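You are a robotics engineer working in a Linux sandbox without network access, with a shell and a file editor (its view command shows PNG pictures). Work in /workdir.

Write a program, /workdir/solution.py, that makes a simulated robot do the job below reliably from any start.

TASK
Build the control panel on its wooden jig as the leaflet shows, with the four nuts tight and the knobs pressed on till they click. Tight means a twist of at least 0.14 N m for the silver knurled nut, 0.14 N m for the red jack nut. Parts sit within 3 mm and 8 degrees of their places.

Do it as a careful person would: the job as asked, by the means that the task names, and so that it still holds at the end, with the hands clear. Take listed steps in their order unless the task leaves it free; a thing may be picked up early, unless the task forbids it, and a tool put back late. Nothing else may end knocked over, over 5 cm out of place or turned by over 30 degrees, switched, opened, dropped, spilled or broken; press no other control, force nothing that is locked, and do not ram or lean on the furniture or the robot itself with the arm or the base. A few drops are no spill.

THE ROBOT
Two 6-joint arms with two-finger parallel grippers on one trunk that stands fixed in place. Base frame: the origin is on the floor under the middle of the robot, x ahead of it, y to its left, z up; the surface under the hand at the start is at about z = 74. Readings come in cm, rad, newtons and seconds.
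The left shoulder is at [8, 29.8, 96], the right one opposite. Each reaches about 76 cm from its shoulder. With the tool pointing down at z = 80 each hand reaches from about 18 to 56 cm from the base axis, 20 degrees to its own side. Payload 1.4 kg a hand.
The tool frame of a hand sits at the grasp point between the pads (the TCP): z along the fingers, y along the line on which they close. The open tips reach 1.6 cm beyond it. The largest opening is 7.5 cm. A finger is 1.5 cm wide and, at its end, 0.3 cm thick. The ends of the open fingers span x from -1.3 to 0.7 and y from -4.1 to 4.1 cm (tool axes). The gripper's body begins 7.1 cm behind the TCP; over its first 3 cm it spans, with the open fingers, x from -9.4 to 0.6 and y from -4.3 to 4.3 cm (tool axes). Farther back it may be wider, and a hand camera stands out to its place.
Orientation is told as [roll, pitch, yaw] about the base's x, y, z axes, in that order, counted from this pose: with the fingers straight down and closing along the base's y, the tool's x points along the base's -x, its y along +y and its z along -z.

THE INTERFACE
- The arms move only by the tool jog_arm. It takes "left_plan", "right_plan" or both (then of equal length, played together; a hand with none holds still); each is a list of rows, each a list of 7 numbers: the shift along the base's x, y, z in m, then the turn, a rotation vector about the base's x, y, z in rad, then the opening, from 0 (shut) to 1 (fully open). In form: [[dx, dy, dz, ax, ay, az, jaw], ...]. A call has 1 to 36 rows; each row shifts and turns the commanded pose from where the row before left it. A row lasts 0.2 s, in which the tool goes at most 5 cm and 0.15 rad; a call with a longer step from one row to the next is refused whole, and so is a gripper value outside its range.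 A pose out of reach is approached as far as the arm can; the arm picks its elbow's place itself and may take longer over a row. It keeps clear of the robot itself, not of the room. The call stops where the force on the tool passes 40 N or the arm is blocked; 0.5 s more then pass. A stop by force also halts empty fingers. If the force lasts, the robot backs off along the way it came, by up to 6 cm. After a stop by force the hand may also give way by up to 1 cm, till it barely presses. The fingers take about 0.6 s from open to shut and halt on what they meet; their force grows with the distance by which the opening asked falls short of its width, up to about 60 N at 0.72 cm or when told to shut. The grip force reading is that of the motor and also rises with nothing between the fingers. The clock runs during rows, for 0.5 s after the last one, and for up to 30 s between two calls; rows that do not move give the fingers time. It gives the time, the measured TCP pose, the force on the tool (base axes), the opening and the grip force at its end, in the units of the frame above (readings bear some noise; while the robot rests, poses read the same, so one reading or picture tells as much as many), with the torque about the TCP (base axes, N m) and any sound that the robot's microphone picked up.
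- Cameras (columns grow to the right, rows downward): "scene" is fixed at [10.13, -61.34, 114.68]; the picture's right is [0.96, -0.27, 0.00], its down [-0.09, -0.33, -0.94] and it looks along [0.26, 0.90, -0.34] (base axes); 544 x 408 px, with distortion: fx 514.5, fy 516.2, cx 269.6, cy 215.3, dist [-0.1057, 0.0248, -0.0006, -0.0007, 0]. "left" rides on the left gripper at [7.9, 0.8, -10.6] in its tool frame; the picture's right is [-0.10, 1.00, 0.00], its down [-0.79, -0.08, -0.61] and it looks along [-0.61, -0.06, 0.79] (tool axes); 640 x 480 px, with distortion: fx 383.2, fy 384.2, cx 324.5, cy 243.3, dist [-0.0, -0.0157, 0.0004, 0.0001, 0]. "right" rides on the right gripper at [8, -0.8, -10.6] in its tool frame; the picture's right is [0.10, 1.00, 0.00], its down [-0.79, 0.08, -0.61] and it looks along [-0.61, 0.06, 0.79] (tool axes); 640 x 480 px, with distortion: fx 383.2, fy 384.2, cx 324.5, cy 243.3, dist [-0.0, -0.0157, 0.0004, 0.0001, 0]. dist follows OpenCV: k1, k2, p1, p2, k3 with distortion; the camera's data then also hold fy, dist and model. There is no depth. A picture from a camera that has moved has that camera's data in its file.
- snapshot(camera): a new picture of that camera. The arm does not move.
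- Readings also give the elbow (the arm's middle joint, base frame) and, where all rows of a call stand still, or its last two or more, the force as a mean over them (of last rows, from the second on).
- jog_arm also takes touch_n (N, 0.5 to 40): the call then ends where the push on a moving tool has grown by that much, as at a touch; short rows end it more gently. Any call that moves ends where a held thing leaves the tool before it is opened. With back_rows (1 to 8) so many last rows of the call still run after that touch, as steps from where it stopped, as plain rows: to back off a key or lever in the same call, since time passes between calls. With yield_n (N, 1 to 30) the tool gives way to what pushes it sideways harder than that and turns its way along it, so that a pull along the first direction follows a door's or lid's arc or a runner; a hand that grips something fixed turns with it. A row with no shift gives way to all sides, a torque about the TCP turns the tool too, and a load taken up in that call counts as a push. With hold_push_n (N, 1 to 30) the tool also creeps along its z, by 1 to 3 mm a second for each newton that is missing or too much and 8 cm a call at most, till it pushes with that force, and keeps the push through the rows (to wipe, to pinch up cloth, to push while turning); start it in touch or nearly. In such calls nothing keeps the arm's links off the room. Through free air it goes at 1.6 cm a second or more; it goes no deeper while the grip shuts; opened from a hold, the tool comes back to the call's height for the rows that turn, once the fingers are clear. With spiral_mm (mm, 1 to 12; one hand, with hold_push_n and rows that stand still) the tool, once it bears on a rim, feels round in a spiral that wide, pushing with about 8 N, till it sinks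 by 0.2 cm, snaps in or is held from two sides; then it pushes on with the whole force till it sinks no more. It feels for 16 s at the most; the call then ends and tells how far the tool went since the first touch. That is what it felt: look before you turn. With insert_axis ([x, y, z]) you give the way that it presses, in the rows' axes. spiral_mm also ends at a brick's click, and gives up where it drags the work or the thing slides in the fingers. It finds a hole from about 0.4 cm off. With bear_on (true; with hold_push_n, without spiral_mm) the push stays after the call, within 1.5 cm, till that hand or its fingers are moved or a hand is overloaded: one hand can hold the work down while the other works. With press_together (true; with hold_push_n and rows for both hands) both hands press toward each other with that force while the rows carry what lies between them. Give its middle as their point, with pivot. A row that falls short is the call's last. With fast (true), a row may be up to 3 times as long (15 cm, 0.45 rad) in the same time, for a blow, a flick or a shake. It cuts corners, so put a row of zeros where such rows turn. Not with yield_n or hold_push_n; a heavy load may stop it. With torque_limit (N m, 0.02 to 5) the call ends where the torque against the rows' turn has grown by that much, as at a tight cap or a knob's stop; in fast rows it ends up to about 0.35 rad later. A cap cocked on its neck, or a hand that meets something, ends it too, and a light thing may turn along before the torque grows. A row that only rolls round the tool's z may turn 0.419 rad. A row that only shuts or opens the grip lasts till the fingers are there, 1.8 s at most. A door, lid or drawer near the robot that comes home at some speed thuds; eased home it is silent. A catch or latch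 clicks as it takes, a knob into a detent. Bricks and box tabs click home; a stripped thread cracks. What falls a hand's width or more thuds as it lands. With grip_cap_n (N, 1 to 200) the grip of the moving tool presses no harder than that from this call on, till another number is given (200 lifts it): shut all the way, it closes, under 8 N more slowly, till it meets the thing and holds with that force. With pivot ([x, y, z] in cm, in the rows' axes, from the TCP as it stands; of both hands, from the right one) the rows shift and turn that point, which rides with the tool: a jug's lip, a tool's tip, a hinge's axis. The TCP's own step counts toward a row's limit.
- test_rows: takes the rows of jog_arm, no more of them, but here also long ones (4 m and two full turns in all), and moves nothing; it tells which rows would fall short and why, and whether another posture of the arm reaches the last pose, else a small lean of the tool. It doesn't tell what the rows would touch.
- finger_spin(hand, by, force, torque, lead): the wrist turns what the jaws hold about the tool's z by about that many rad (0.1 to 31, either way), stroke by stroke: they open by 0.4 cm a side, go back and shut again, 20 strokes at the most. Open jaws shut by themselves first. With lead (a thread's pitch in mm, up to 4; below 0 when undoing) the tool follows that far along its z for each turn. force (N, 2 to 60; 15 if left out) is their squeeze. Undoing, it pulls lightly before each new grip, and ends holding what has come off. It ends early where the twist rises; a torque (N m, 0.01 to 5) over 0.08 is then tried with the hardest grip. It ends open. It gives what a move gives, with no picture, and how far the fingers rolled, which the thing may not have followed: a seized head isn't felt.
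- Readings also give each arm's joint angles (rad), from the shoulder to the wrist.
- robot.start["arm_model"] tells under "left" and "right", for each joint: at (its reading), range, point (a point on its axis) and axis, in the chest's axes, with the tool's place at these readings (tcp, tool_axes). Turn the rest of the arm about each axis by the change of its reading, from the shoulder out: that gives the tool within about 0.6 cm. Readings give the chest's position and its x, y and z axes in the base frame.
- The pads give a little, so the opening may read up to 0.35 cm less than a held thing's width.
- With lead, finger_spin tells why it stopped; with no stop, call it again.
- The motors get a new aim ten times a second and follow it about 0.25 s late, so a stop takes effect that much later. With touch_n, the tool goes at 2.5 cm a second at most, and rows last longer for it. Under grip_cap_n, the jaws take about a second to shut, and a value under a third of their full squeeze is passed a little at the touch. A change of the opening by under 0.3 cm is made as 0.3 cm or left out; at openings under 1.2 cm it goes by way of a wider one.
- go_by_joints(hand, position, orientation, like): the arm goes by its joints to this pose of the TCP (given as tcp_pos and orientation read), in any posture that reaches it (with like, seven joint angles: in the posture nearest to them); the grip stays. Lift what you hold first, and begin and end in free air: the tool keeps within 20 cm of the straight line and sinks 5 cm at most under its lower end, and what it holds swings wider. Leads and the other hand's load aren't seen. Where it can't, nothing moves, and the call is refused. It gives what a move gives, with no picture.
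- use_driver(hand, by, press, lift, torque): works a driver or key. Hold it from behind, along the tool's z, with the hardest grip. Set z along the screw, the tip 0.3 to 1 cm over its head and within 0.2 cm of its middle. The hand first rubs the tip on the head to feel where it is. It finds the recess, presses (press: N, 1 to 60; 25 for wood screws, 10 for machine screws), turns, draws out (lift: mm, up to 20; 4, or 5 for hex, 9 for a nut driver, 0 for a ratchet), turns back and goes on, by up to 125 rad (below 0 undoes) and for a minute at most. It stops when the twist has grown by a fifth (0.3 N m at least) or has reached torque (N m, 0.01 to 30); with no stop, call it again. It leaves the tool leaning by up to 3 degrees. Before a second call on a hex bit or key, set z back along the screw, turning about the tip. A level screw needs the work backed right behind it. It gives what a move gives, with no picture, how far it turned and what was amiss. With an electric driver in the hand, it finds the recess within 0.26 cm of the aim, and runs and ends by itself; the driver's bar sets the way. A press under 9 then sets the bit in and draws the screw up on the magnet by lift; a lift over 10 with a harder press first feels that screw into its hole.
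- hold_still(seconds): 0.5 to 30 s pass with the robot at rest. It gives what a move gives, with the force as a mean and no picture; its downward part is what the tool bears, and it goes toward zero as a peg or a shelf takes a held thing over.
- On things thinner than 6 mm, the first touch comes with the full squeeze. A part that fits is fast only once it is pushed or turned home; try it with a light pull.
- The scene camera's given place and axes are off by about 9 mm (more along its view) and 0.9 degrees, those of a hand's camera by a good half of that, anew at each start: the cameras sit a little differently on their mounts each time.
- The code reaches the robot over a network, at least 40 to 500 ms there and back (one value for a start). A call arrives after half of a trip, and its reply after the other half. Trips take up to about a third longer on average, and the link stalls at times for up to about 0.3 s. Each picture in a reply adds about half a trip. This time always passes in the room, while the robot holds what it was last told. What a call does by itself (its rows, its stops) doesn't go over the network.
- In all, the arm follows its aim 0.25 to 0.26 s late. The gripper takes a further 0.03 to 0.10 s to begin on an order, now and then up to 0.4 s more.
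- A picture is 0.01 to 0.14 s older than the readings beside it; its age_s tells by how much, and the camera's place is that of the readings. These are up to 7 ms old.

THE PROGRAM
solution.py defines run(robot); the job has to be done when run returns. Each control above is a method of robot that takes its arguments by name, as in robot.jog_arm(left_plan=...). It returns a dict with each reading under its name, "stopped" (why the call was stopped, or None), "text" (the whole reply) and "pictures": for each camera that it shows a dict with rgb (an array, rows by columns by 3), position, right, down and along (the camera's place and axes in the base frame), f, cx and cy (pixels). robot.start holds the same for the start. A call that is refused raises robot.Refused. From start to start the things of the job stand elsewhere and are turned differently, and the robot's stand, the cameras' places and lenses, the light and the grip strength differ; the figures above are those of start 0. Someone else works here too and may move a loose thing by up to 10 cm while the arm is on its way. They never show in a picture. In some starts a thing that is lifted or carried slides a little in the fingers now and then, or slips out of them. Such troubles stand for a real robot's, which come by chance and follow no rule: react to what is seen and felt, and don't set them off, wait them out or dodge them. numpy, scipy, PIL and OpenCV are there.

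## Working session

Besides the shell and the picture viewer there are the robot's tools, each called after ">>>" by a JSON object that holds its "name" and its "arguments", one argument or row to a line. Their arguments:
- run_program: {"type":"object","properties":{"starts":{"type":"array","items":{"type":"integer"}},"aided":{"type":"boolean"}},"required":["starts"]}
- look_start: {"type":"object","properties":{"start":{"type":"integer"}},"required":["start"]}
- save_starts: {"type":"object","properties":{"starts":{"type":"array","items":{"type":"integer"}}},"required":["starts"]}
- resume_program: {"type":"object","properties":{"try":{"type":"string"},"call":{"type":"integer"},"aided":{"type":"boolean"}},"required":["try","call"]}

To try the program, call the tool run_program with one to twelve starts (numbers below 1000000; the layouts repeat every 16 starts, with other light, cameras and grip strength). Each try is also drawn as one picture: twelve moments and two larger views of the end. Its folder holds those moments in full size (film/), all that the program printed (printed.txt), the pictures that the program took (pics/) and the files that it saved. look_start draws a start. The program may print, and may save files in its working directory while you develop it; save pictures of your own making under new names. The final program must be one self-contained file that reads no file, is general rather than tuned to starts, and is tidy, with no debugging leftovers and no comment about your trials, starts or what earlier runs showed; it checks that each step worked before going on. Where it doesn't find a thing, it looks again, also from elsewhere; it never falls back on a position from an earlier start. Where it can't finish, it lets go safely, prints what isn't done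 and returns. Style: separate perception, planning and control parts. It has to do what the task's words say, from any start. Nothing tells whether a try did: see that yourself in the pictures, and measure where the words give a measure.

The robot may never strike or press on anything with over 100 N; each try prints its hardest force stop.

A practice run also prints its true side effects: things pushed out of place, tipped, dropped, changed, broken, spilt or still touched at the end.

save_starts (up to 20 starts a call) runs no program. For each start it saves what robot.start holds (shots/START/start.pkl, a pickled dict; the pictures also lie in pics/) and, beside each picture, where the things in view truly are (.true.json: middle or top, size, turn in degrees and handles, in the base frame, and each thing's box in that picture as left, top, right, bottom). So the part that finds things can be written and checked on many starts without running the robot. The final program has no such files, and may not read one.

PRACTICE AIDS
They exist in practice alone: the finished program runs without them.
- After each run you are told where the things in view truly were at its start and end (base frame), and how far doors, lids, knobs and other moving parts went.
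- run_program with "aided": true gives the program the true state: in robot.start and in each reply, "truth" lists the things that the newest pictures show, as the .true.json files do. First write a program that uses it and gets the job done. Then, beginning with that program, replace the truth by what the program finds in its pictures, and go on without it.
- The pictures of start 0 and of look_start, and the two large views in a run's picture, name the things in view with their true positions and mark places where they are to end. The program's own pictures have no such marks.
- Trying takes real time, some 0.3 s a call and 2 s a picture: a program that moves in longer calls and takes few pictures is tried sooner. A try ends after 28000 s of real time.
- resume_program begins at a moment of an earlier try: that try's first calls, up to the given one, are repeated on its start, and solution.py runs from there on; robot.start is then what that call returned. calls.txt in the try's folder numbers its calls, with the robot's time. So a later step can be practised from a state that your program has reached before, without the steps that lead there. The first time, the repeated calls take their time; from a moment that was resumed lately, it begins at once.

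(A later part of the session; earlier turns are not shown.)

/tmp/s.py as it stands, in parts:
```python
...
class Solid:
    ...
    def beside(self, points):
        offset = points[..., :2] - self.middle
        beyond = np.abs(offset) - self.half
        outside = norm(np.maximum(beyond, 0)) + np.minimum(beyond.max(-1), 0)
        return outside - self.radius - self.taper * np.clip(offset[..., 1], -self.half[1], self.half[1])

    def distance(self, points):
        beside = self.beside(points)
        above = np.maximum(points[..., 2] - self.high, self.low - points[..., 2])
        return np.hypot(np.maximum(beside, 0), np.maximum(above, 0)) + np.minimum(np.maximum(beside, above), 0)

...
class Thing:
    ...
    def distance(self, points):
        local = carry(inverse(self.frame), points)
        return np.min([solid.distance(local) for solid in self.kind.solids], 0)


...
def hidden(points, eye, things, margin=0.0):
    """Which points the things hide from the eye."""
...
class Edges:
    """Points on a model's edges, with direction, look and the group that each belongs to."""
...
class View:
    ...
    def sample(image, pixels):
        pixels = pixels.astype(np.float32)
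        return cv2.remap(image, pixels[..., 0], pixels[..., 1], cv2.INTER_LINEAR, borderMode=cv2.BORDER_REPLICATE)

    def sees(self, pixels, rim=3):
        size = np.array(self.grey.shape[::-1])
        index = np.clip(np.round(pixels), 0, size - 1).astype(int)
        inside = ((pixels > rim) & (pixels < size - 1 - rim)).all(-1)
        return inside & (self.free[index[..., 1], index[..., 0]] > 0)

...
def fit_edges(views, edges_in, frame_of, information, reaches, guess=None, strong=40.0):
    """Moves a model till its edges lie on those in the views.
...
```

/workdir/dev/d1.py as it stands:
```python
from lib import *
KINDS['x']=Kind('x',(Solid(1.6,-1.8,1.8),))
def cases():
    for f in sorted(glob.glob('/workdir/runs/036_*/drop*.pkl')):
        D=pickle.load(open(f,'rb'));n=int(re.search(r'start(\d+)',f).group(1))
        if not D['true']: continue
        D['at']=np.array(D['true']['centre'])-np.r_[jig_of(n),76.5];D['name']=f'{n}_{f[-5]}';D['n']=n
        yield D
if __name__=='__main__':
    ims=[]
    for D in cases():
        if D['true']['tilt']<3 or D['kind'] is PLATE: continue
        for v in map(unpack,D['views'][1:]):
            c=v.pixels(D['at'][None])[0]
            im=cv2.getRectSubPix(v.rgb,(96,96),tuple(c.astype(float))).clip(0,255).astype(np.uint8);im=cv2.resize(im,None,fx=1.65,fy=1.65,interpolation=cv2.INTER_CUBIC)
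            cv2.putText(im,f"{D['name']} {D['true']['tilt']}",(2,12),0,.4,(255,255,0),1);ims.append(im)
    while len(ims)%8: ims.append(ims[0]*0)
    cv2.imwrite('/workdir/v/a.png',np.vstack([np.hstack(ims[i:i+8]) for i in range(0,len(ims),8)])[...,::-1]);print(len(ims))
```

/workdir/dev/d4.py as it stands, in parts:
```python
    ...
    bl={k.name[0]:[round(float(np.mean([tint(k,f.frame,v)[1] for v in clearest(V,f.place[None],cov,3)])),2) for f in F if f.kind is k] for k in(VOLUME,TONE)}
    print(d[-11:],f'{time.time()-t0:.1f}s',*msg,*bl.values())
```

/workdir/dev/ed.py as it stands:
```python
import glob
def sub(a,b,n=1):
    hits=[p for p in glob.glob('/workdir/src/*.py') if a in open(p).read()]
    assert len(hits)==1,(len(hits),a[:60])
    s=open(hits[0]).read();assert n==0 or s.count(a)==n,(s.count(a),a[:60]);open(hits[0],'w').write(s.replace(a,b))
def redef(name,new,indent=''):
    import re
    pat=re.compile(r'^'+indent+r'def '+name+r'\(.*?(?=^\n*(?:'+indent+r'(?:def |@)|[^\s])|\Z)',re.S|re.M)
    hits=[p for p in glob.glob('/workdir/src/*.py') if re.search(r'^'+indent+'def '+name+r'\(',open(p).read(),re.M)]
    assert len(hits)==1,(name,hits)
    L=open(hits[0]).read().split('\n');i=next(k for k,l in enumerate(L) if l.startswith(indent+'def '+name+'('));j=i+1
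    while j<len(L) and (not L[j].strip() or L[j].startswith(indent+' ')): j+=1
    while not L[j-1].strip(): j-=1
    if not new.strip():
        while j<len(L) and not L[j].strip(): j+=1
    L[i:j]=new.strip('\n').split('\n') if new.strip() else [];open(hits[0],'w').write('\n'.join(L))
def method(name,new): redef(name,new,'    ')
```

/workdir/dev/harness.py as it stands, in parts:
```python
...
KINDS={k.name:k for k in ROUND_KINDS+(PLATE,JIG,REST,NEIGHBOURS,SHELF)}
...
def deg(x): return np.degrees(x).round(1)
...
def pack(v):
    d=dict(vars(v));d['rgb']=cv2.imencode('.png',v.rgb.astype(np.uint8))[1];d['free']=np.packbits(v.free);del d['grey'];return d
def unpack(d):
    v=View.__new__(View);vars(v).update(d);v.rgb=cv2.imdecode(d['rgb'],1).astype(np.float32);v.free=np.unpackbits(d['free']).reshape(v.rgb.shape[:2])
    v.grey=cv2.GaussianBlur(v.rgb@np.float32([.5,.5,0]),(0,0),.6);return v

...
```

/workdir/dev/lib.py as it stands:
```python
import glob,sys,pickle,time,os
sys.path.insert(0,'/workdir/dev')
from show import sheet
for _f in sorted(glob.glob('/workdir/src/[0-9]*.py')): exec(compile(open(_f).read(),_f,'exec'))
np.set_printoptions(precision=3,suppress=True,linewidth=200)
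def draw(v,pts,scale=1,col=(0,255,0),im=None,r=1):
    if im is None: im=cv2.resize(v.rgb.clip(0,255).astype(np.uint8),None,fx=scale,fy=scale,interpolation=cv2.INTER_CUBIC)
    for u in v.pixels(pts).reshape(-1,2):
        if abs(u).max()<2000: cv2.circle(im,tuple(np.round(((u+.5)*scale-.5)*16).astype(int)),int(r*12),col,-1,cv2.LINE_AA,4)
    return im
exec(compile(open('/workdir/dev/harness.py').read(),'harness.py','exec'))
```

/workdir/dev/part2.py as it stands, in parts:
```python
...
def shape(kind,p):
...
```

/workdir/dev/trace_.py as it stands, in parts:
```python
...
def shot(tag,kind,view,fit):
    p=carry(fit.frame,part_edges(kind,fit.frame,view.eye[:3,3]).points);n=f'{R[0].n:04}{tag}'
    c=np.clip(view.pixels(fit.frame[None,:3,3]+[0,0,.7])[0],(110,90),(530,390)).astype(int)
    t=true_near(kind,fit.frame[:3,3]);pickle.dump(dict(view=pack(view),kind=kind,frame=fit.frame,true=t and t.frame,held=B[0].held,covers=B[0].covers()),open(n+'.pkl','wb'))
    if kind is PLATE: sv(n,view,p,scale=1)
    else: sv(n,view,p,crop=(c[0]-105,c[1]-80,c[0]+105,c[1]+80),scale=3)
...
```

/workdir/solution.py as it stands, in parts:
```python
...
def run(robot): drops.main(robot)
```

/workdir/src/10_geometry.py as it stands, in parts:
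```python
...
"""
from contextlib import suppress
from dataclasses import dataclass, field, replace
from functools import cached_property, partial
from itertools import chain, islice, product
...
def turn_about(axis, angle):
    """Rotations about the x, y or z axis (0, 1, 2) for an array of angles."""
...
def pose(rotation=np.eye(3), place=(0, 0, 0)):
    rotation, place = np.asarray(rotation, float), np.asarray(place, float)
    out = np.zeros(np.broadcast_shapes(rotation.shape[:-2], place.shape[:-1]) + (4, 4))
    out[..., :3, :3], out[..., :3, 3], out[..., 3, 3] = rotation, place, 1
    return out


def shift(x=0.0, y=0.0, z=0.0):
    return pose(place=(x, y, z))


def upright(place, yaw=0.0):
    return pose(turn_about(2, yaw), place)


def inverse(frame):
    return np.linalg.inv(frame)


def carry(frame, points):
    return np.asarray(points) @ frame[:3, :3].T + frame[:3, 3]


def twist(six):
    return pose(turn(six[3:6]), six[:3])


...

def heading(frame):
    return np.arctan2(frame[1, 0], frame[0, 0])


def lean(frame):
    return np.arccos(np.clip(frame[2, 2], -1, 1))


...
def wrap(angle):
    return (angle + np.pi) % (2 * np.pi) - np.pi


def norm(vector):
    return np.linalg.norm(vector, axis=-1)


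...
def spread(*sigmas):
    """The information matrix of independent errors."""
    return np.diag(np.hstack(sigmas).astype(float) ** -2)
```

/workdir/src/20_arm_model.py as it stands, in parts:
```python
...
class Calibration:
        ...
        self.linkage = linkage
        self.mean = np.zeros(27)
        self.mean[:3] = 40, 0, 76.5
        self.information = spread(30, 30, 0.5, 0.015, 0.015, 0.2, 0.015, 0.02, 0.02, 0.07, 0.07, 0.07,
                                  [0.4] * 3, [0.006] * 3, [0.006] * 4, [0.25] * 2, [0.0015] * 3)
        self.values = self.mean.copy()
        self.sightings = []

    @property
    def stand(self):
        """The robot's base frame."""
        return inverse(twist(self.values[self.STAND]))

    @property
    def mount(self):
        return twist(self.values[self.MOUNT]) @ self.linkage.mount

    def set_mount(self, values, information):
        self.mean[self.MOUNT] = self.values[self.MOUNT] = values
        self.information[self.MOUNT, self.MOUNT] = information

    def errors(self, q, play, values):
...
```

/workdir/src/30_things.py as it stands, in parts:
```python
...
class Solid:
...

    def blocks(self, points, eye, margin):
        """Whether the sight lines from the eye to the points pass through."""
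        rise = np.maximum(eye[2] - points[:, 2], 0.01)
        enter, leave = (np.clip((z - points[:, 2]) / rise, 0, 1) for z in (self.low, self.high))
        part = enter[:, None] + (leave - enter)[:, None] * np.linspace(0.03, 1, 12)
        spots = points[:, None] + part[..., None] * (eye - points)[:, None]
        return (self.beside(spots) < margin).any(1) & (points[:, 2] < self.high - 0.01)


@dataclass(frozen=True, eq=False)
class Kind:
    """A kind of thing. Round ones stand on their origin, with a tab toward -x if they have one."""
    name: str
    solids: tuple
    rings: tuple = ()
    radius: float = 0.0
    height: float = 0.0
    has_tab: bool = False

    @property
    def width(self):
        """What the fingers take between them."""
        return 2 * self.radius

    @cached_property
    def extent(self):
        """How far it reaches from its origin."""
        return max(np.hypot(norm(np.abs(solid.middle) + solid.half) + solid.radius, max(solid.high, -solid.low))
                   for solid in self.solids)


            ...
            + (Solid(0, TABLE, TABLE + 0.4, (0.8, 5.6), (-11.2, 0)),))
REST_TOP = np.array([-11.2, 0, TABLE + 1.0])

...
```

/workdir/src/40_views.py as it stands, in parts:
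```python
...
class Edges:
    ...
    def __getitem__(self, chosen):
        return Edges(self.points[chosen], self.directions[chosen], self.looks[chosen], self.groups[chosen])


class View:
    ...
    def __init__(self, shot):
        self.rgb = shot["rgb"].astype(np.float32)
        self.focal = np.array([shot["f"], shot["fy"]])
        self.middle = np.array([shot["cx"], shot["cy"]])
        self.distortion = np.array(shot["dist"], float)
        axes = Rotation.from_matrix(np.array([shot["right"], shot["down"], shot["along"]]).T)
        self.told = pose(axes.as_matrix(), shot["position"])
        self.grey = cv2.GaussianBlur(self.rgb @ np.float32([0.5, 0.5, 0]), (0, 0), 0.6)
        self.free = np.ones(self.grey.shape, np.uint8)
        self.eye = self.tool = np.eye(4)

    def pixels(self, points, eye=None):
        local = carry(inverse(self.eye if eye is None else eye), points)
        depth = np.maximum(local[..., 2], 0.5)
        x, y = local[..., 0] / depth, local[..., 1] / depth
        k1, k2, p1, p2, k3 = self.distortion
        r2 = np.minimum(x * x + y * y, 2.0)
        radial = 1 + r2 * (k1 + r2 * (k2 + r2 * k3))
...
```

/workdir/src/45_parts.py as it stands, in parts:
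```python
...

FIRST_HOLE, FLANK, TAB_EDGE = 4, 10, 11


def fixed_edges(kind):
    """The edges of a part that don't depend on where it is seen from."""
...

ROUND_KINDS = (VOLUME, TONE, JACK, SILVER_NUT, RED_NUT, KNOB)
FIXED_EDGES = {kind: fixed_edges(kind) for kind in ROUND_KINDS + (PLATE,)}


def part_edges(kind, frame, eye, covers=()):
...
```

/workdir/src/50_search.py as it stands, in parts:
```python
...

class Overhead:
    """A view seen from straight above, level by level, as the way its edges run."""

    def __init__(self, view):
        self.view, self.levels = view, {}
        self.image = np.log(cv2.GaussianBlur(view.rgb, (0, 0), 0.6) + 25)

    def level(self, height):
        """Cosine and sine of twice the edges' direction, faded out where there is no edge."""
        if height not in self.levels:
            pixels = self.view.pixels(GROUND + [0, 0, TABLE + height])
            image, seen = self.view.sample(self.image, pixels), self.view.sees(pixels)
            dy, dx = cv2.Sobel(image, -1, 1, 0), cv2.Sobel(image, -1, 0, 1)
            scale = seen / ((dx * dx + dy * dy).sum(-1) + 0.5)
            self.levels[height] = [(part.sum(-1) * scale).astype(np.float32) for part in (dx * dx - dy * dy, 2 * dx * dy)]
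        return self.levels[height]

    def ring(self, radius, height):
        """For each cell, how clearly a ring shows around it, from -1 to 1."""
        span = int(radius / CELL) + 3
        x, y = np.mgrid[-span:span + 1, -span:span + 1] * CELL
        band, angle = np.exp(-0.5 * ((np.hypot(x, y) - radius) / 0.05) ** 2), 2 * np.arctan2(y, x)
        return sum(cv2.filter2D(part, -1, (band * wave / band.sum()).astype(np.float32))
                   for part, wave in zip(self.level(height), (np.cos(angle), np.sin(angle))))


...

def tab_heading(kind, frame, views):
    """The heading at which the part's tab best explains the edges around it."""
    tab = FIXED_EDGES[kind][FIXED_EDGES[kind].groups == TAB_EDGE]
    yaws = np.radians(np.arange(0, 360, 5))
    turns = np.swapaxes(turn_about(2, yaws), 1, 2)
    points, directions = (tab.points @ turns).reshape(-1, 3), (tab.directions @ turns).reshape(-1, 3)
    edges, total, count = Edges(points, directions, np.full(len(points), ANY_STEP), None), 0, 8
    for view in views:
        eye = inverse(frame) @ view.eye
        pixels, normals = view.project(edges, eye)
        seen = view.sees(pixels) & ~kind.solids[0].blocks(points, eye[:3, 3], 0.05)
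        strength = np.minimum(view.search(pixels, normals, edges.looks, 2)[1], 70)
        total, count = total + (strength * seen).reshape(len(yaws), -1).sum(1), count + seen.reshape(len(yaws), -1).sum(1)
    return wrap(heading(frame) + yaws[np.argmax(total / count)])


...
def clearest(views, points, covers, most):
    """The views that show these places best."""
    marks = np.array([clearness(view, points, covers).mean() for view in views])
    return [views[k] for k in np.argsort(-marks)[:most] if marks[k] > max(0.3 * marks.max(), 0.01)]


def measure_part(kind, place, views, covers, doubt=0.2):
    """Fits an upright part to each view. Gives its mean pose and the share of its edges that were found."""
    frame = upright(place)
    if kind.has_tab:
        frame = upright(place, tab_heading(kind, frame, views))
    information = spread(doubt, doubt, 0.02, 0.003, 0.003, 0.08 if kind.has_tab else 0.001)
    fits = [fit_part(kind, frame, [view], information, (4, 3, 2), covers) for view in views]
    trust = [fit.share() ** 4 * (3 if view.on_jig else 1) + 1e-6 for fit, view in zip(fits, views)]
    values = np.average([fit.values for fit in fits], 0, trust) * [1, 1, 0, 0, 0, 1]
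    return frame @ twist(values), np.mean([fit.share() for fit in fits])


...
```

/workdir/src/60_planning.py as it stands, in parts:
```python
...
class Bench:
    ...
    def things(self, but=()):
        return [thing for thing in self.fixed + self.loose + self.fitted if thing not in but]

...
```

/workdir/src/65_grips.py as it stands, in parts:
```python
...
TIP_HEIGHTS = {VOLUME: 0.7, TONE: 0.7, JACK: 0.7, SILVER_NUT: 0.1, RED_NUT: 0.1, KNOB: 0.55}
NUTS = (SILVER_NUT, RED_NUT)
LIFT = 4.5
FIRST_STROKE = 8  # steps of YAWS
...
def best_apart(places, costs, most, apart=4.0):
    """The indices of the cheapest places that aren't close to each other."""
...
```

View /workdir/v/a.png

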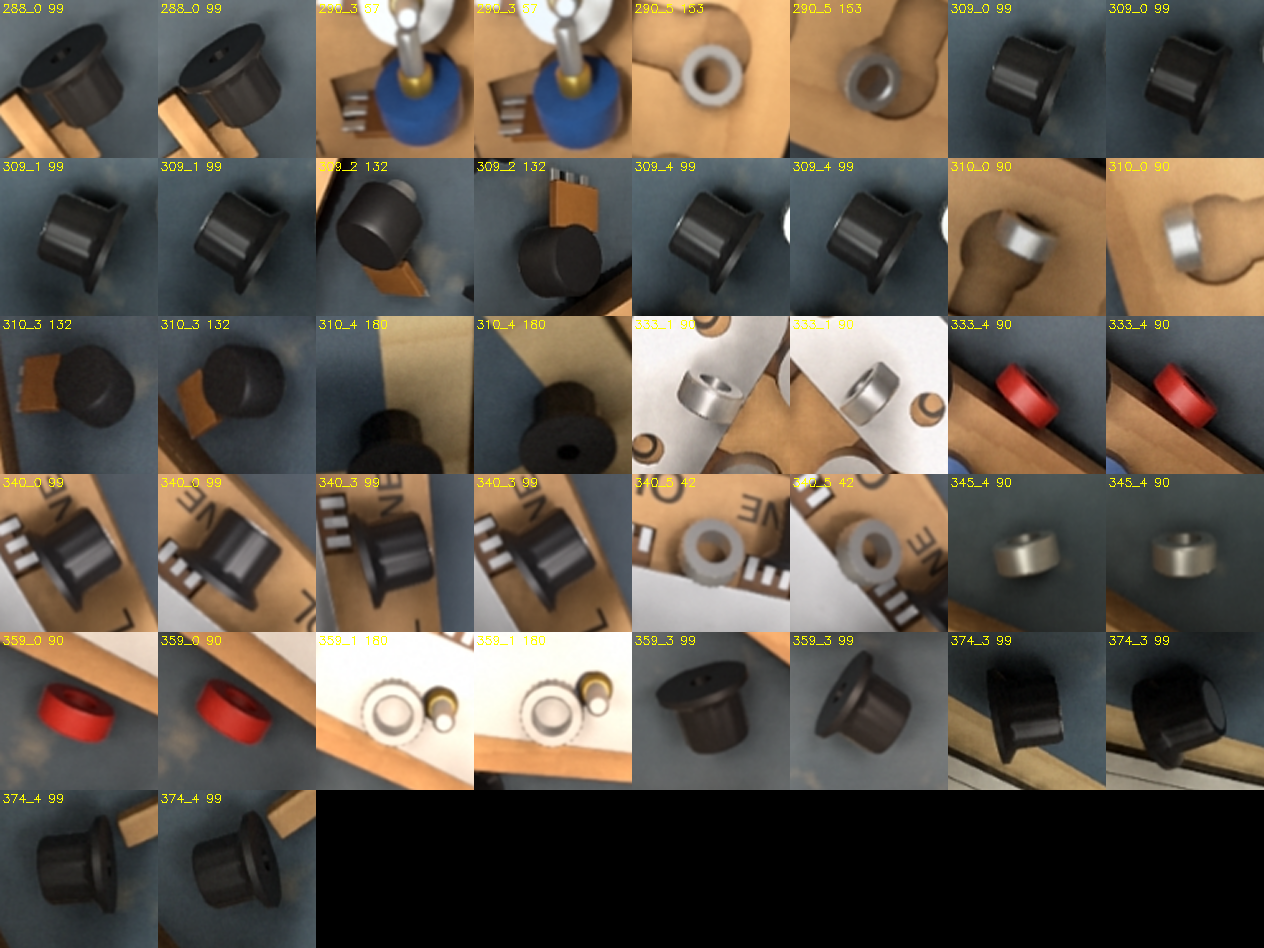

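```bash
cd /workdir/dev; cp -r ../src src_ctx6; cat > e41.py <<'EOF'
from ed import *
method('blocks','''
    def blocks(self, points, eye, margin):
        """Whether the sight lines from the eye to the points pass through."""
        sight = eye - points
        length, rise = norm(sight), np.where(np.abs(sight[:, 2]) < 1e-6, 1e-6, sight[:, 2])
        levels = np.sort((np.array([self.low, self.high - 0.01]) - points[:, 2:]) / rise[:, None], 1)
        nearest = ((np.r_[self.middle, (self.low + self.high) / 2] - points) * sight).sum(1) / length ** 2
        reach = np.hypot(norm(np.array(self.half)) + self.radius + 0.5, (self.high - self.low) / 2) / length
        enter, leave = np.maximum(levels[:, 0], nearest - reach).clip(0), np.minimum(levels[:, 1], nearest + reach).clip(None, 1)
        part = enter[:, None] + (leave - enter)[:, None] * np.linspace(0.03, 1, 12)
        return (self.beside(points[:, None] + part[..., None] * sight[:, None]) < margin).any(1) & (leave > enter + 1e-5)
''')
sub('''    @cached_property
    def extent(self):''','''    @property
    def middle(self):
        return self.height / 2 * UP

    @cached_property
    def extent(self):''')
sub('''def heading(frame):''','''def turn_to(axis):
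    """A rotation that takes z to this direction."""
    return turn_about(2, np.arctan2(axis[1], axis[0])) @ turn_about(1, np.arccos(np.clip(axis[2], -1, 1)))


def heading(frame):''')
sub('''    return np.arccos(np.clip(frame[2, 2], -1, 1))''','''    return np.arccos(np.clip(frame[..., 2, 2], -1, 1))''')
sub('''FIXED_EDGES = {kind: fixed_edges(kind) for kind in ROUND_KINDS + (PLATE,)}
''','''FIXED_EDGES = {kind: fixed_edges(kind) for kind in ROUND_KINDS + (PLATE,)}
KNOB_RIMS = Edges.of([(arc((0, 0), radius, z=z), 36, ANY_STEP, 0) for radius, z in ((1.346, 0), (1.346, 0.2), (0.92, 1.8))])
''')
redef('part_edges','''
def flank_edges(kind, eye, looks):
    """The straight outlines of a part's cylinders, for an eye in the part's frame."""
    pieces = []
    for solid in kind.solids:
        if solid.half == (0, 0) and solid.high - solid.low > 0.35:
            swing = np.arccos(solid.radius / norm(eye[:2]))
            for angle, look in zip(np.arctan2(eye[1], eye[0]) + np.array([swing, -swing]), looks):
                spot = solid.radius * np.cos(angle), solid.radius * np.sin(angle)
                pieces.append(([spot + (solid.low,), spot + (solid.high,)], 6, look, FLANK))
    return Edges.of(pieces)


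def part_edges(kind, frame, eye, covers=(), tipped=False):
    """The edges of a part that can be seen from the eye. Of a tipped knob, only the outline shows."""
    local = carry(inverse(frame), eye)
    edges, looks = FIXED_EDGES[kind], (ANY_STEP, ANY_STEP)
    if kind is PLATE:
        outward = np.cross(edges.directions, UP) * np.where(edges.groups < FIRST_HOLE, 1, -1)[:, None]
        side_shows = ((local - edges.points) * outward).sum(1) > 0
        edges = replace(edges, points=edges.points - np.outer(side_shows, UP) * PLATE_THICKNESS * 0.6)
    else:
        if kind is KNOB and (tipped or lean(frame) > 0.5):
            edges = KNOB_RIMS[~hidden(KNOB_RIMS.points, 10 * (kind.middle - local), [Thing(kind)], margin=-0.05)]
        elif kind is KNOB:
            looks = BRIGHT_RIGHT, BRIGHT_LEFT
        if norm(local[:2]) > 2:
            edges = edges + flank_edges(kind, local, looks)
        edges = edges[~hidden(edges.points, local, [Thing(kind)], margin=-0.05 if kind is KNOB else -0.02)]
    return edges[~hidden(carry(frame, edges.points), eye, covers, margin=0.05)]
''')
sub('''        return Edges(self.points[chosen], self.directions[chosen], self.looks[chosen], self.groups[chosen])
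''','''        return Edges(*(column[chosen] for column in vars(self).values()))

    def __add__(self, other):
        return Edges(*map(np.concatenate, zip(vars(self).values(), vars(other).values())))
''')
sub('''class Overhead:
    """A view seen from straight above, level by level, as the way its edges run."""

    def __init__(self, view):
        self.view, self.levels = view, {}
        self.image = np.log(cv2.GaussianBlur(view.rgb, (0, 0), 0.6) + 25)

    def level(self, height):
        """Cosine and sine of twice the edges' direction, faded out where there is no edge."""
        if height not in self.levels:
            pixels = self.view.pixels(GROUND + [0, 0, TABLE + height])
            image, seen = self.view.sample(self.image, pixels), self.view.sees(pixels)
            dy, dx = cv2.Sobel(image, -1, 1, 0), cv2.Sobel(image, -1, 0, 1)
            scale = seen / ((dx * dx + dy * dy).sum(-1) + 0.5)
            self.levels[height] = [(part.sum(-1) * scale).astype(np.float32) for part in (dx * dx - dy * dy, 2 * dx * dy)]
        return self.levels[height]
''','''def edge_field(view, grid):
    """On a grid of points: cosine and sine of twice the edges' direction, faded out where there is no edge."""
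    pixels = view.pixels(grid)
    image = view.sample(view.shades, pixels)
    dy, dx = cv2.Sobel(image, -1, 1, 0), cv2.Sobel(image, -1, 0, 1)
    scale = view.sees(pixels) / ((dx * dx + dy * dy).sum(-1) + 0.5)
    return [(part.sum(-1) * scale).astype(np.float32) for part in (dx * dx - dy * dy, 2 * dx * dy)]


class Overhead:
    """A view seen from straight above, level by level, as the way its edges run."""

    def __init__(self, view):
        self.view, self.levels = view, {}

    def level(self, height):
        if height not in self.levels:
            self.levels[height] = edge_field(self.view, GROUND + [0, 0, TABLE + height])
        return self.levels[height]
''')
sub('''        self.eye = self.tool = np.eye(4)
''','''        self.eye = self.tool = np.eye(4)
        self.on_jig = False

    @cached_property
    def shades(self):
        """The colours as logarithms, in which an edge is as strong in shadow as in light."""
        return np.log(cv2.GaussianBlur(self.rgb, (0, 0), 0.6) + 25)
''')
sub('''def tab_heading(kind, frame, views):
    """The heading at which the part's tab best explains the edges around it."""''','''def turned_to_tab(kind, frame, views):
    """The pose, turned about the part's axis till its tab best explains the edges around it."""
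    if not kind.has_tab:
        return frame''')
sub('''    return wrap(heading(frame) + yaws[np.argmax(total / count)])''','''    return frame @ upright((0, 0, 0), yaws[np.argmax(total / count)])''')
sub('''    frame = upright(place)
    if kind.has_tab:
        frame = upright(place, tab_heading(kind, frame, views))
''','''    frame = turned_to_tab(kind, upright(place), views)
''')
sub('from functools import cached_property, partial','from functools import cache, cached_property, partial')
EOF
python e41.py; sed -i "s/del d\['grey'\];return d/del d['grey'];d.pop('shades',None);return d/" harness.py
cat > ../src/55_strays.py <<'EOF'
# ======================================================================================
# Perception: parts that have fallen, and lie anywhere and anyhow
# ======================================================================================

STEP = 0.15
AXES = np.array([(np.sqrt(1 - z * z) * np.cos(2.39996 * k), np.sqrt(1 - z * z) * np.sin(2.39996 * k), z)
                 for k, z in enumerate(np.linspace(0.999, -0.999, 300))])
EVERYWHERE = np.array([(x, y, TABLE + z) for x in np.arange(-20, 21, 4.0) for y in np.arange(-28, 29, 4.0) for z in (2, 6)])
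CUBE = np.stack(np.meshgrid(*[np.arange(-1.95, 2, STEP)] * 2, np.arange(-1.9, 2, 0.2)), -1).reshape(-1, 3)


def about_middle(kind, place, axis):
    """The pose of a part that has its middle at this place and its axis this way."""
    return pose(turn_to(axis), place) @ shift(*-kind.middle)


def girth(kind):
    """The least and the greatest distance from a part's middle to what it rests on."""
    return min(kind.height / 2, kind.radius), np.hypot(kind.height / 2, kind.solids[0].radius)


@cache
def stencils(kind):
    """A part's outline as an edge field, seen along z, for each of the AXES."""
    span = int(girth(kind)[1] / STEP) + 2
    cells, fields = np.arange(-span, span + 1) * STEP, []
    for axis in AXES:
        frame = about_middle(kind, (0, 0, 0), axis)
        edges = part_edges(kind, frame, 21 * UP, tipped=True)
        edges = edges[edges.groups != TAB_EDGE]
        points, (dx, dy, _) = carry(frame, edges.points), frame[:3, :3] @ edges.directions.T
        spots, length = points[:, :2] * 21 / (21 - points[:, 2:]), np.hypot(dx, dy) + 1e-6
        rows, columns = (np.maximum(1 - np.abs(cells - one[:, None]) / STEP, 0) for one in spots.T)
        waves = np.array([dy * dy - dx * dx, -2 * dx * dy]) / length / (length.sum() + 8)
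        fields.append(np.einsum("cp,pi,pj->cij", waves, rows, columns))
    return np.array(fields, np.float32)


def stencil_scores(kind, view, places):
    """For each of some close-lying places and each of the AXES, how well the part's outline shows there."""
    middle = places.mean(0)
    away = norm(view.eye[:3, 3] - middle)
    axes = turn_to((view.eye[:3, 3] - middle) / away)
    local = (places - middle) @ axes
    cells = np.round(local[:, :2] * away / (away - local[:, 2:]) / STEP).astype(int)
    size = stencils(kind).shape[-1]
    lines = [(np.arange(3 * (low - size // 2), 3 * (high + size // 2 + 1)) - 1) * STEP / 3
             for low, high in zip(cells.min(0), cells.max(0))]
    grid = middle + np.stack(np.meshgrid(*lines, indexing="ij"), -1) @ axes[:, :2].T
    field = np.array([cv2.resize(part, None, fx=1 / 3, fy=1 / 3, interpolation=cv2.INTER_AREA) for part in edge_field(view, grid)])
    used, index = np.unique(cells - cells.min(0), axis=0, return_inverse=True)
    patches = np.lib.stride_tricks.sliding_window_view(field, (2, size, size))[0, used[:, 0], used[:, 1]]
    nearest = (AXES @ axes @ AXES.T).argmax(1)
    return (patches.reshape(len(used), -1) @ stencils(kind).reshape(len(AXES), -1)[nearest].T)[index.ravel()]


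def may_rest(kind, places, things):
    """Whether a part could have its middle at these places, lying on the table or on other things."""
    (least, most), gap = girth(kind), places[:, 2] - TABLE
    free, borne = gap > least - 0.25, gap < most + 0.2
    for thing in things:
        if norm(places[0, :2] - thing.place[:2]) < thing.kind.extent + 9:
            local = carry(inverse(thing.frame), places)
            for solid in thing.kind.solids:
                gap = solid.distance(local)
                borne |= gap < most + 0.2
                if solid.radius > 0.5 or thing.kind is REST:
                    free &= gap > least - 0.25 - POCKET_DEPTH * (thing.kind is JIG)
    return free & borne


def stray_guesses(kind, centre, views, covers, most=1):
    """Scores and poses for a part within 2 cm of this centre, the best first and each with another axis."""
    places = centre + CUBE
    places = places[may_rest(kind, places, [thing for thing in covers if thing.kind is not SHELF])]
    views = clearest(views, places[::len(places) // 20 + 1], covers, 4) if len(places) else []
    if not views:
        return []
    scores, guesses = sum(stencil_scores(kind, view, places) for view in views) / (len(views) + 0.3), []
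    for _ in range(most):
        place, axis = np.unravel_index(scores.argmax(), scores.shape)
        guesses.append((scores[place, axis], about_middle(kind, places[place], AXES[axis])))
        scores[:, AXES @ AXES[axis] > 0.8] = -1
    return guesses


def stray_spots(kind, views, covers):
    """The places where a fallen part of this kind most likely is, the best first."""
    guesses = [guess for centre in EVERYWHERE for guess in stray_guesses(kind, centre, views, covers)]
    places = np.array([carry(frame, kind.middle) for _, frame in guesses])
    return places[best_apart(places, -np.array([score for score, _ in guesses]), 5, 2.0)]


def fit_stray(kind, frame, views, covers, doubt=1.0):
    """Fits a part that may lie anyhow; the prior is about its middle."""
    middle = shift(*kind.middle)
    information = spread([0.2 * doubt] * 3, [0.15 * doubt] * 2, 0.1 * doubt if kind.has_tab else 0.001)
    return fit_edges(views, lambda view, now, _: part_edges(kind, now, view.eye[:3, 3], covers),
                     lambda six: frame @ middle @ twist(six) @ inverse(middle), information, (5, 4, 3, 2), strong=FAINT)


def measure_stray(kind, place, views, covers):
    """The pose of a fallen part near this place, and the share of its edges that were found."""
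    best = None, 0.0
    views = clearest(views, place[None], covers, 4)
    for _, frame in stray_guesses(kind, place, views, covers, 3):
        frame = fit_stray(kind, turned_to_tab(kind, frame, views), views, covers).frame
        share = np.mean([fit_stray(kind, frame, [view], covers, 0.4).share() for view in views])
        best = max(best, (frame, share), key=lambda one: one[1])
    return best
EOF
printf '\n\n' >> ../src/55_strays.py
cat > d2.py <<'EOF'
from d1 import *
ims=[]
for D in cases():
    k=D['kind']
    if k is PLATE or (D['true']['tilt']<3 and D['at'][2]<-.5): continue
    views=[unpack(v) for v in D['views']];covers=[Thing(KINDS[n],f) for n,f in D['known'] if n!='x' or norm(f[:3,3]-D['at'])>1]
    t0=time.time();g=stray_guesses(k,D['at']+[.7,-.5,.3],views,covers,3);frame,share=measure_stray(k,D['at']+[.7,-.5,.3],views,covers)
    print(D['name'],k.name[:3],D['at'].round(1),D['true']['tilt'],'|',*[f'{s:.2f}/{deg(lean(f)):.0f}' for s,f in g],'|',f'{share:.2f} {deg(lean(frame)):.0f}',(carry(frame,k.middle)-D['at']).round(1),f'{time.time()-t0:.1f}s')
    v=views[-1];c=v.pixels(D['at'][None])[0];s=1.65
    im=draw(v,carry(frame,part_edges(k,frame,v.eye[:3,3],covers).points),s);im=cv2.getRectSubPix(im,(158,158),tuple((c*s).astype(float)))
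    cv2.putText(im,f"{D['name']} {D['true']['tilt']}",(2,12),0,.4,(255,255,0),1);ims.append(im)
while len(ims)%8: ims.append(ims[0]*0)
cv2.imwrite('/workdir/v/a.png',np.vstack([np.hstack(ims[i:i+8]) for i in range(0,len(ims),8)])[...,::-1])
EOF
python d2.py
```

```text
288_0 kno [-12.8   6.6  -1.4] 99 | 0.31/101 0.28/51 0.28/30 | 0.91 99 [ 0.1 -0.1  0.1] 1.0s
288_2 jac [-0.7 -3.6  1.1] 0 | 0.46/7 0.38/164 0.30/45 | 0.82 172 [ 0.6 -0.4 -0.6] 1.7s
290_2 vol [0.7 0.7 1.8] 0 | 0.36/160 0.35/7 0.24/153 | 0.75 167 [ 0.6 -0.6 -2. ] 1.9s
290_3 ton [ 0.4 -1.5  1.2] 57 | 0.41/143 0.31/50 0.30/177 | 0.82 57 [ 0.6 -0.   0.2] 2.0s
290_5 sil [1.2 5.9 0.2] 153 | 0.38/14 0.31/164 0.31/38 | 0.91 150 [ 0. -0. -0.] 1.0s
309_0 kno [ 9.7  2.2 -1.4] 99 | 0.23/103 0.21/3 0.19/59 | 0.74 99 [0.  0.  0.2] 0.5s
309_1 kno [ 9.7  2.2 -1.4] 99 | 0.21/3 0.21/89 0.21/95 | 0.77 99 [0.  0.  0.2] 0.5s
309_2 jac [ 6.1  1.4 -1.8] 132 | 0.24/170 0.22/140 0.20/81 | 0.81 132 [-0.5  0.4  0.3] 0.8s
309_3 red [ 1.  -7.9  0.4] 0 | 0.43/7 0.41/168 0.33/142 | 0.85 3 [ 0.1  0.  -0. ] 0.9s
309_4 kno [ 9.7  1.9 -1.4] 99 | 0.23/95 0.22/81 0.22/89 | 0.77 100 [0.1 0.  0.3] 0.5s
310_0 sil [ 1.7 -2.6  0.3] 90 | 0.28/88 0.25/94 0.20/77 | 0.60 97 [-0.   0.1 -0.1] 0.6s
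310_3 jac [-6.1 -2.6 -1.8] 132 | 0.27/161 0.23/131 0.19/45 | 0.71 126 [-0.6 -0.2  0.3] 1.0s
310_4 kno [16.  20.6 -1.6] 180 | 0.24/173 0.21/94 0.21/109 | 0.48 177 [ 1.4 -0.2  0.9] 0.5s
310_5 kno [2.4 0.  0.9] 0 | 0.52/7 0.39/32 0.36/36 | 0.80 0 [ 0.  -0.   0.1] 0.8s
328_2 red [-2.8 -9.5  0.4] 0 | 0.40/3 0.40/173 0.34/140 | 0.84 179 [-0. -0. -0.] 0.8s
333_1 sil [-1.7  4.8  1.1] 90 | 0.25/72 0.25/168 0.24/102 | 0.66 76 [ 0.6  1.4 -0. ] 0.7s
333_2 kno [3.1 0.3 0.9] 0 | 0.42/7 0.32/146 0.32/36 | 0.77 0 [ 0.  -0.   0.1] 0.6s
333_4 red [ 4.6 -3.1 -1.5] 90 | 0.47/93 0.43/78 0.30/32 | 0.88 96 [-0.1 -0.   0.2] 0.7s
340_0 kno [-2.8 -1.5  1.1] 99 | 0.27/102 0.26/75 0.24/62 | 0.72 99 [0. 0. 0.] 0.7s
340_1 sil [1.  4.8 1.4] 0 | 0.31/7 0.31/168 0.24/32 | 0.88 177 [-0.  -0.  -0.1] 0.8s
340_3 kno [-2.8 -1.5  1.1] 99 | 0.25/102 0.24/83 0.22/62 | 0.71 100 [ 0. -0.  0.] 0.8s
340_5 sil [-1.5 -4.1  0.9] 42 | 0.31/34 0.27/147 0.27/159 | 0.85 39 [ 0. -0. -0.] 0.8s
345_0 kno [2.7 4.3 2. ] 0 | 0.49/14 0.34/148 0.34/47 | 0.79 1 [ 0.  0. -0.] 0.9s
345_1 sil [0.9 6.5 2. ] 0 | 0.42/168 0.38/133 0.35/18 | 0.51 163 [ 1.6 -2.1  0.9] 0.8s
345_2 red [-1.3 -9.2  0.4] 0 | 0.45/20 0.45/164 0.36/21 | 0.92 1 [ 0.   0.  -0.1] 0.7s
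345_4 sil [ 0.4 12.4 -1.6] 90 | 0.28/65 0.26/72 0.25/108 | 0.81 71 [-0.3 -2.4  0.3] 0.8s
359_0 red [ 5.2  1.7 -1.5] 90 | 0.41/88 0.39/132 0.36/89 | 0.95 89 [ 0.1 -0.  -0.1] 0.8s
359_1 sil [ 1.5 -3.4  1.4] 180 | 0.38/7 0.38/173 0.35/144 | 0.91 176 [ 0.1 -0.  -0.2] 0.8s
359_3 kno [ 6.4 -8.6 -1.4] 99 | 0.37/102 0.29/62 0.24/20 | 0.96 99 [-0.  -0.   0.1] 0.8s
374_0 kno [2.3 0.2 2. ] 0 | 0.48/10 0.32/33 0.29/156 | 0.82 0 [-0. -0.  0.] 0.8s
374_3 kno [15.1 -3.1 -1.4] 99 | 0.26/62 0.25/106 0.24/118 | 0.52 105 [-0.8 -0.6  0.4] 0.5s
374_4 kno [-7.2 -4.2 -1.4] 99 | 0.29/93 0.20/53 0.18/130 | 0.91 100 [ 0.1 -0.1  0. ] 0.8s
```

View /workdir/v/a.png

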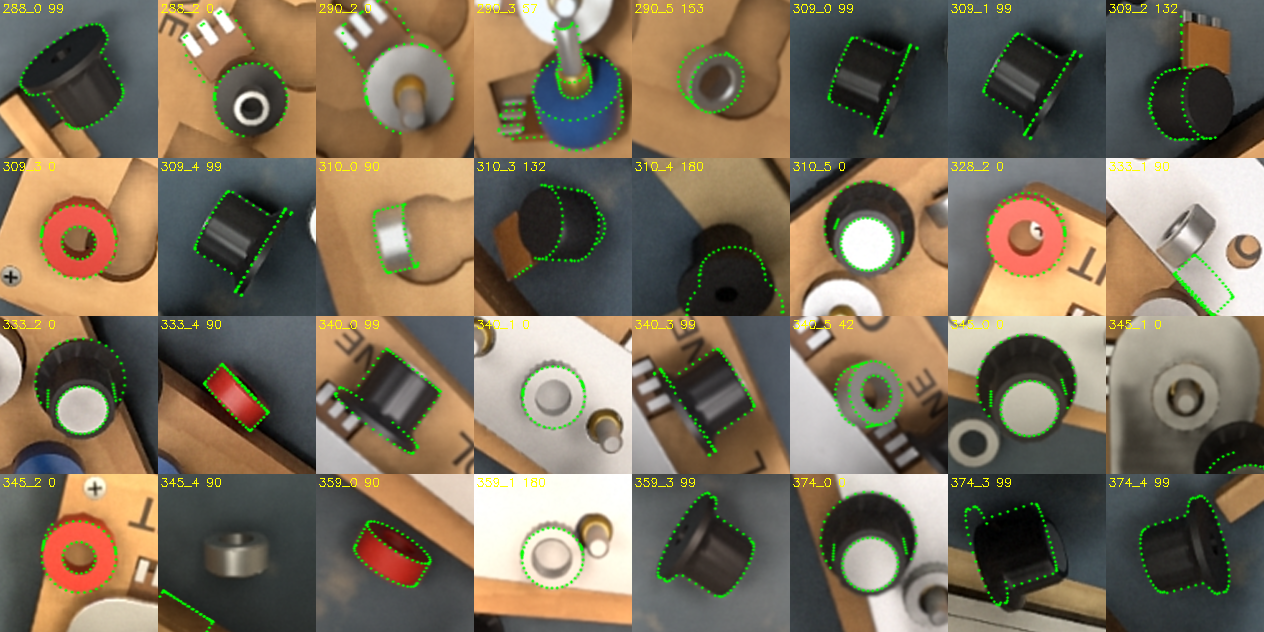

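```bash
cd /workdir/dev; cat > e42.py <<'EOF'
from ed import *
sub('''ROUND_KINDS = (VOLUME, TONE, JACK, SILVER_NUT, RED_NUT, KNOB)
FIXED_EDGES = {kind: fixed_edges(kind) for kind in ROUND_KINDS + (PLATE,)}
KNOB_RIMS = Edges.of([(arc((0, 0), radius, z=z), 36, ANY_STEP, 0) for radius, z in ((1.346, 0), (1.346, 0.2), (0.92, 1.8))])
''','''def tipped_edges(kind):
    """The edges of a round part that show from the side and from below."""
    rings = {KNOB: ((1.346, 0), (1.346, 0.2), (0.92, 1.8))}.get(kind, kind.rings + ((0.467, 0),) * (kind in NUTS))
    pieces = [(arc((0, 0), radius, z=z), 36 if radius > 0.6 else 20, ANY_STEP, k) for k, (radius, z) in enumerate(rings)]
    for z in (0.1, 0.31) if kind.has_tab else ():
        corners = [(-0.8, 0.8, z), (-2.05, 0.8, z), (-2.05, -0.8, z), (-0.8, -0.8, z)]
        pieces += [(line, 6, ANY_STEP, TAB_EDGE) for line in zip(corners, corners[1:])]
    return Edges.of(pieces)


FIXED_EDGES = {kind: fixed_edges(kind) for kind in KIT}
TIPPED_EDGES = {kind: tipped_edges(kind) for kind in KIT if kind is not PLATE}
''')
sub('''NUTS = (SILVER_NUT, RED_NUT)
''','')
sub('''REST_TOP = ''','''KIT = {VOLUME: 2, TONE: 1, JACK: 1, PLATE: 1, SILVER_NUT: 3, RED_NUT: 1, KNOB: 3}
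NUTS = (SILVER_NUT, RED_NUT)
REST_TOP = ''')
sub('''        if kind is KNOB and (tipped or lean(frame) > 0.5):
            edges = KNOB_RIMS[~hidden(KNOB_RIMS.points, 10 * (kind.middle - local), [Thing(kind)], margin=-0.05)]
        elif kind is KNOB:
''','''        if tipped or lean(frame) > TIPPED:
            edges = TIPPED_EDGES[kind]
            if kind is KNOB:
                edges = edges[~hidden(edges.points, 10 * (kind.middle - local), [Thing(kind)], margin=-0.05)]
        elif kind is KNOB:
''')
sub('''FIRST_HOLE, FLANK, TAB_EDGE = 4, 10, 11
''','''FIRST_HOLE, FLANK, TAB_EDGE = 4, 10, 11
TIPPED = 0.5  # the lean from which on a part no longer counts as upright
''')
sub('''    tab = FIXED_EDGES[kind][FIXED_EDGES[kind].groups == TAB_EDGE]
''','''    edges = (TIPPED_EDGES if lean(frame) > TIPPED else FIXED_EDGES)[kind]
    tab = edges[edges.groups == TAB_EDGE]
''')
redef('measure_stray','''
def is_resting(kind, frame, things):
    """Whether a part at this pose touches the table or other things, and isn't sunk into any."""
    rims = np.vstack([arc((0, 0), solid.radius, z=z) for solid in kind.solids if solid.radius for z in (solid.low, solid.high)])
    points = carry(frame, rims)
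    gaps = [points[:, 2].min() - TABLE] + [thing.distance(points).min() for thing in things]
    give = [0.35] + [0.35 + POCKET_DEPTH * (thing.kind is JIG) for thing in things]
    return min(gaps) < 0.5 + 0.3 * kind.has_tab and min(np.add(gaps, give)) > 0


def measure_stray(kind, place, views, covers):
    """The evidence for a fallen part near this place, the share of its edges that were found, and its pose."""
    views, best = clearest(views, place[None], covers, 4), (0.0, 0.0, None)
    for _, frame in stray_guesses(kind, place, views, covers, 5):
        frame = fit_stray(kind, turned_to_tab(kind, frame, views), views, covers).frame
        if kind in NUTS and lean(frame) > np.pi / 2:
            frame = frame @ pose(turn_about(0, np.pi), 2 * kind.middle)
        if is_resting(kind, frame, covers):
            matched = np.concatenate([fit_stray(kind, frame, [view], covers, 0.4).matched for view in views])
            best = max(best, ((matched - 0.5).sum() / len(views), matched.mean(), frame), key=lambda one: one[0])
    return best
''')
EOF
python e42.py; cat > d2.py <<'EOF'
from d1 import *
ims=[];out=[]
for D in cases():
    k=D['kind']
    if k is PLATE or (D['true']['tilt']<3 and D['at'][2]<-.5): continue
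    views=[unpack(v) for v in D['views']];covers=[Thing(KINDS[n],f) for n,f in D['known'] if n!='x' or norm(f[:3,3]-D['at'])>1]
    ev,share,frame=measure_stray(k,D['at']+[.7,-.5,.3],views,covers)
    covers2=covers+([Thing(k,frame)] if frame is not None else [])
    fake=max((measure_stray(k,np.clip(D['at']+d,[-9,-12,-1],[9,12,1]),views,covers2) for d in ([4,0,0],[-4,0,0],[0,4,0],[0,-4,0])),key=lambda o:o[0])
    if frame is None: print(D['name'],'none');continue
    print(D['name'],k.name[:3],D['true']['tilt'],'|',f'{ev:.0f} {share:.2f} {deg(lean(frame)):.0f}',(carry(frame,k.middle)-D['at']).round(1),f'| fake {fake[0]:.0f} {fake[1]:.2f}',fake[2] is not None and carry(fake[2],k.middle).round(0))
    v=views[-1];c=v.pixels(D['at'][None])[0];s=1.65
    im=draw(v,carry(frame,part_edges(k,frame,v.eye[:3,3],covers).points),s);im=cv2.getRectSubPix(im,(158,158),tuple((c*s).astype(float)))
    cv2.putText(im,f"{D['name']} {D['true']['tilt']}",(2,12),0,.4,(255,255,0),1);ims.append(im)
while len(ims)%8: ims.append(ims[0]*0)
cv2.imwrite('/workdir/v/a.png',np.vstack([np.hstack(ims[i:i+8]) for i in range(0,len(ims),8)])[...,::-1])
EOF
python d2.py
```

```text
Traceback (most recent call last):
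  File "/workdir/dev/d2.py", line 1, in <module>
    from d1 import *
  File "/workdir/dev/d1.py", line 1, in <module>
    from lib import *
  File "/workdir/dev/lib.py", line 11, in <module>
    exec(compile(open('/workdir/dev/harness.py').read(),'harness.py','exec'))
    ~~~~^^^^^^^^^^^^^^^^^^^^^^^^^^^^^^^^^^^^^^^^^^^^^^^^^^^^^^^^^^^^^^^^^^^^^
  File "harness.py", line 5, in <module>
    KINDS={k.name:k for k in ROUND_KINDS+(PLATE,JIG,REST,NEIGHBOURS,SHELF)}
                             ^^^^^^^^^^^
NameError: name 'ROUND_KINDS' is not defined
```

```bash
cd /workdir/dev; sed -i 's/ROUND_KINDS+(PLATE,JIG/tuple(KIT)+(JIG/' harness.py; grep -l ROUND_KINDS ../src/*; python d2.py
```

```text
288_0 kno 99 | 28 0.94 99 [ 0.1 -0.1  0.1] | fake 2 0.52 [-11.   5.   0.]
288_2 jac 0 | 42 0.76 2 [ 0.6 -0.3 -0.1] | fake 16 0.84 [-3. -5. -1.]
290_2 vol 0 | 38 0.72 1 [ 0.5 -0.2  0. ] | fake 0 0.00 False
290_3 ton 57 | 39 0.79 54 [0.6 0.  0.3] | fake 49 0.94 [1. 1. 2.]
290_5 sil 153 | 25 0.82 29 [-0. -0. -0.] | fake 8 0.62 [4. 9. 0.]
309_0 kno 99 | 19 0.76 99 [0.  0.  0.2] | fake 0 0.00 False
309_1 kno 99 | 21 0.79 99 [0.  0.  0.2] | fake 0 0.00 False
309_2 jac 132 | 26 0.83 133 [-0.5  0.4  0.3] | fake 0 0.00 False
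309_3 red 0 | 28 0.87 3 [ 0.1  0.  -0. ] | fake 0 0.54 [ 4. -9. -1.]
309_4 kno 99 | 22 0.79 100 [0.1 0.  0.3] | fake 0 0.00 False
310_0 sil 90 | 8 0.63 86 [ 0.   0.1 -0.1] | fake 2 0.55 [-1. -2. -0.]
310_3 jac 132 | 23 0.80 138 [-0.6 -0.2  0.3] | fake 0 0.00 False
310_4 none
310_5 kno 0 | 24 0.82 0 [ 0.  -0.   0.1] | fake 0 0.00 False
328_2 red 0 | 28 0.87 10 [ 0. -0. -0.] | fake 18 0.71 [ -3. -10.   1.]
333_1 sil 90 | 21 0.73 90 [-0. -0.  0.] | fake 6 0.58 [-5.  6.  1.]
333_2 kno 0 | 22 0.79 0 [ 0.  -0.   0.1] | fake 0 0.00 False
333_4 red 90 | 34 0.89 84 [-0.1 -0.   0.1] | fake 11 0.65 [ 4. -5. -1.]
340_0 kno 99 | 16 0.74 99 [0. 0. 0.] | fake 8 0.62 [-1.  0.  3.]
340_1 sil 0 | 25 0.82 3 [-0.  0. -0.] | fake 16 0.69 [-1.  3.  2.]
340_3 kno 99 | 16 0.73 100 [ 0. -0.  0.] | fake 0 0.00 False
340_5 sil 42 | 32 0.87 39 [ 0. -0. -0.] | fake 6 0.68 [-1. -7.  0.]
345_0 kno 0 | 23 0.81 1 [ 0.  0. -0.] | fake 0 0.00 False
345_1 none
345_2 red 0 | 35 0.95 1 [-0.  0.  0.] | fake 17 0.74 [-1. -3.  1.]
345_4 sil 90 | 20 0.90 71 [-0.3 -2.4  0.3] | fake 15 0.81 [ 3. 10. -1.]
359_0 red 90 | 27 0.81 89 [ 0.1 -0.  -0.1] | fake 10 0.76 [3. 5. 0.]
359_1 sil 180 | 21 0.82 3 [ 0.1 -0.  -0.2] | fake 12 0.78 [-1. -2.  0.]
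359_3 kno 99 | 32 0.99 99 [-0.  -0.   0.1] | fake 0 0.00 False
374_0 kno 0 | 27 0.84 0 [-0. -0.  0.] | fake 0 0.00 False
374_3 kno 99 | 2 0.53 105 [-0.8 -0.6  0.4] | fake 0 0.00 False
374_4 kno 99 | 27 0.94 100 [ 0.1 -0.1  0. ] | fake 1 0.51 [-7. -5.  0.]/workdir/src/55_strays.py:120: RuntimeWarning: Mean of empty slice.
  best = max(best, ((matched - 0.5).sum() / len(views), matched.mean(), frame), key=lambda one: one[0])
numpy/_core/_methods.py:144: RuntimeWarning: invalid value encountered in scalar divide
  ret = ret.dtype.type(ret / rcount)
```

```bash
cd /workdir/dev; cat > e43.py <<'EOF'
from ed import *
sub('''def stray_guesses(''','''def unexplained(view, things):
    """The view with the edges of the jig and of known parts blanked out."""
    eye, outline = view.eye[:3, 3], JIG_EDGES[JIG_EDGES.groups == OUTLINE]
    jig = JIG_EDGES + replace(outline, points=outline.points + TABLE * UP)
    known = [(np.eye(4), jig[~hidden(jig.points, eye, things, -0.05)])]
    known += [(thing.frame, part_edges(thing.kind, thing.frame, eye, [other for other in things if other is not thing]))
              for thing in things if thing.kind in KIT]
    view = copy(view)
    view.free = view.free.copy()
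    for frame, edges in known:
        ends = view.pixels(carry(frame, edges.points[:, None] + [[-0.15], [0.15]] * edges.directions[:, None]))
        cv2.polylines(view.free, list(np.round(ends).astype(np.int32)), False, 0, 3)
    return view


def stray_guesses(''')
sub('''        scores[:, AXES @ AXES[axis] > 0.8] = -1
''','''        scores[np.ix_(norm(places - places[place]) < 1.2, AXES @ AXES[axis] > 0.8)] = -1
''')
sub("the best first and each with another axis.","the best first and no two alike.")
sub('''    views = clearest(views, places[::len(places) // 20 + 1], covers, 4) if len(places) else []
    if not views:
        return []
''','''    views = [unexplained(view, covers) for view in clearest(views, places[::len(places) // 20 + 1], covers, 4)]
    if not views:
        return []
''')
sub('''    places = places[may_rest(kind, places, [thing for thing in covers if thing.kind is not SHELF])]
''','''    places = places[may_rest(kind, places, [thing for thing in covers if thing.kind is not SHELF])]
    if not len(places):
        return []
''')
redef('measure_stray','''
def measure_stray(kind, place, views, covers):
    """The evidence for a fallen part near this place, and its pose.

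    The evidence is by how many points of its edges more were found than missed, in a mean view.
    """
    views, best = clearest(views, place[None], covers, 4), (0.0, None)
    rests = [unexplained(view, covers) for view in views]
    for _, frame in stray_guesses(kind, place, views, covers, 6):
        frame = fit_stray(kind, turned_to_tab(kind, frame, views), views, covers).frame
        if kind in NUTS and lean(frame) > np.pi / 2:
            frame = frame @ pose(turn_about(0, np.pi), 2 * kind.middle)
        if is_resting(kind, frame, covers):
            evidence = np.mean([(2 * fit_stray(kind, frame, [view], covers, 0.4).matched - 1).sum() for view in rests])
            best = max(best, (evidence, frame), key=lambda one: one[0])
    return best
''')
sub('from contextlib import suppress\n','from contextlib import suppress\nfrom copy import copy\n')
EOF
python e43.py; sed -i 's/ev,share,frame=/ev,frame=/; s/{ev:.0f} {share:.2f}/{ev:.0f}/; s/fake {fake\[0\]:.0f} {fake\[1\]:.2f}/fake {fake[0]:.0f}/; s/fake\[2\]/fake[1]/g' d2.py; python d2.py
```

```text
Traceback (most recent call last):
  File "/workdir/dev/d2.py", line 7, in <module>
    ev,frame=measure_stray(k,D['at']+[.7,-.5,.3],views,covers)
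             ~~~~~~~~~~~~~^^^^^^^^^^^^^^^^^^^^^^^^^^^^^^^^^^^^
  File "/workdir/src/55_strays.py", line 134, in measure_stray
    rests = [unexplained(view, covers) for view in views]
             ~~~~~~~~~~~^^^^^^^^^^^^^^
  File "/workdir/src/55_strays.py", line 79, in unexplained
    view = copy(view)
TypeError: 'module' object is not callable. Did you mean: 'copy.copy(...)'?
```

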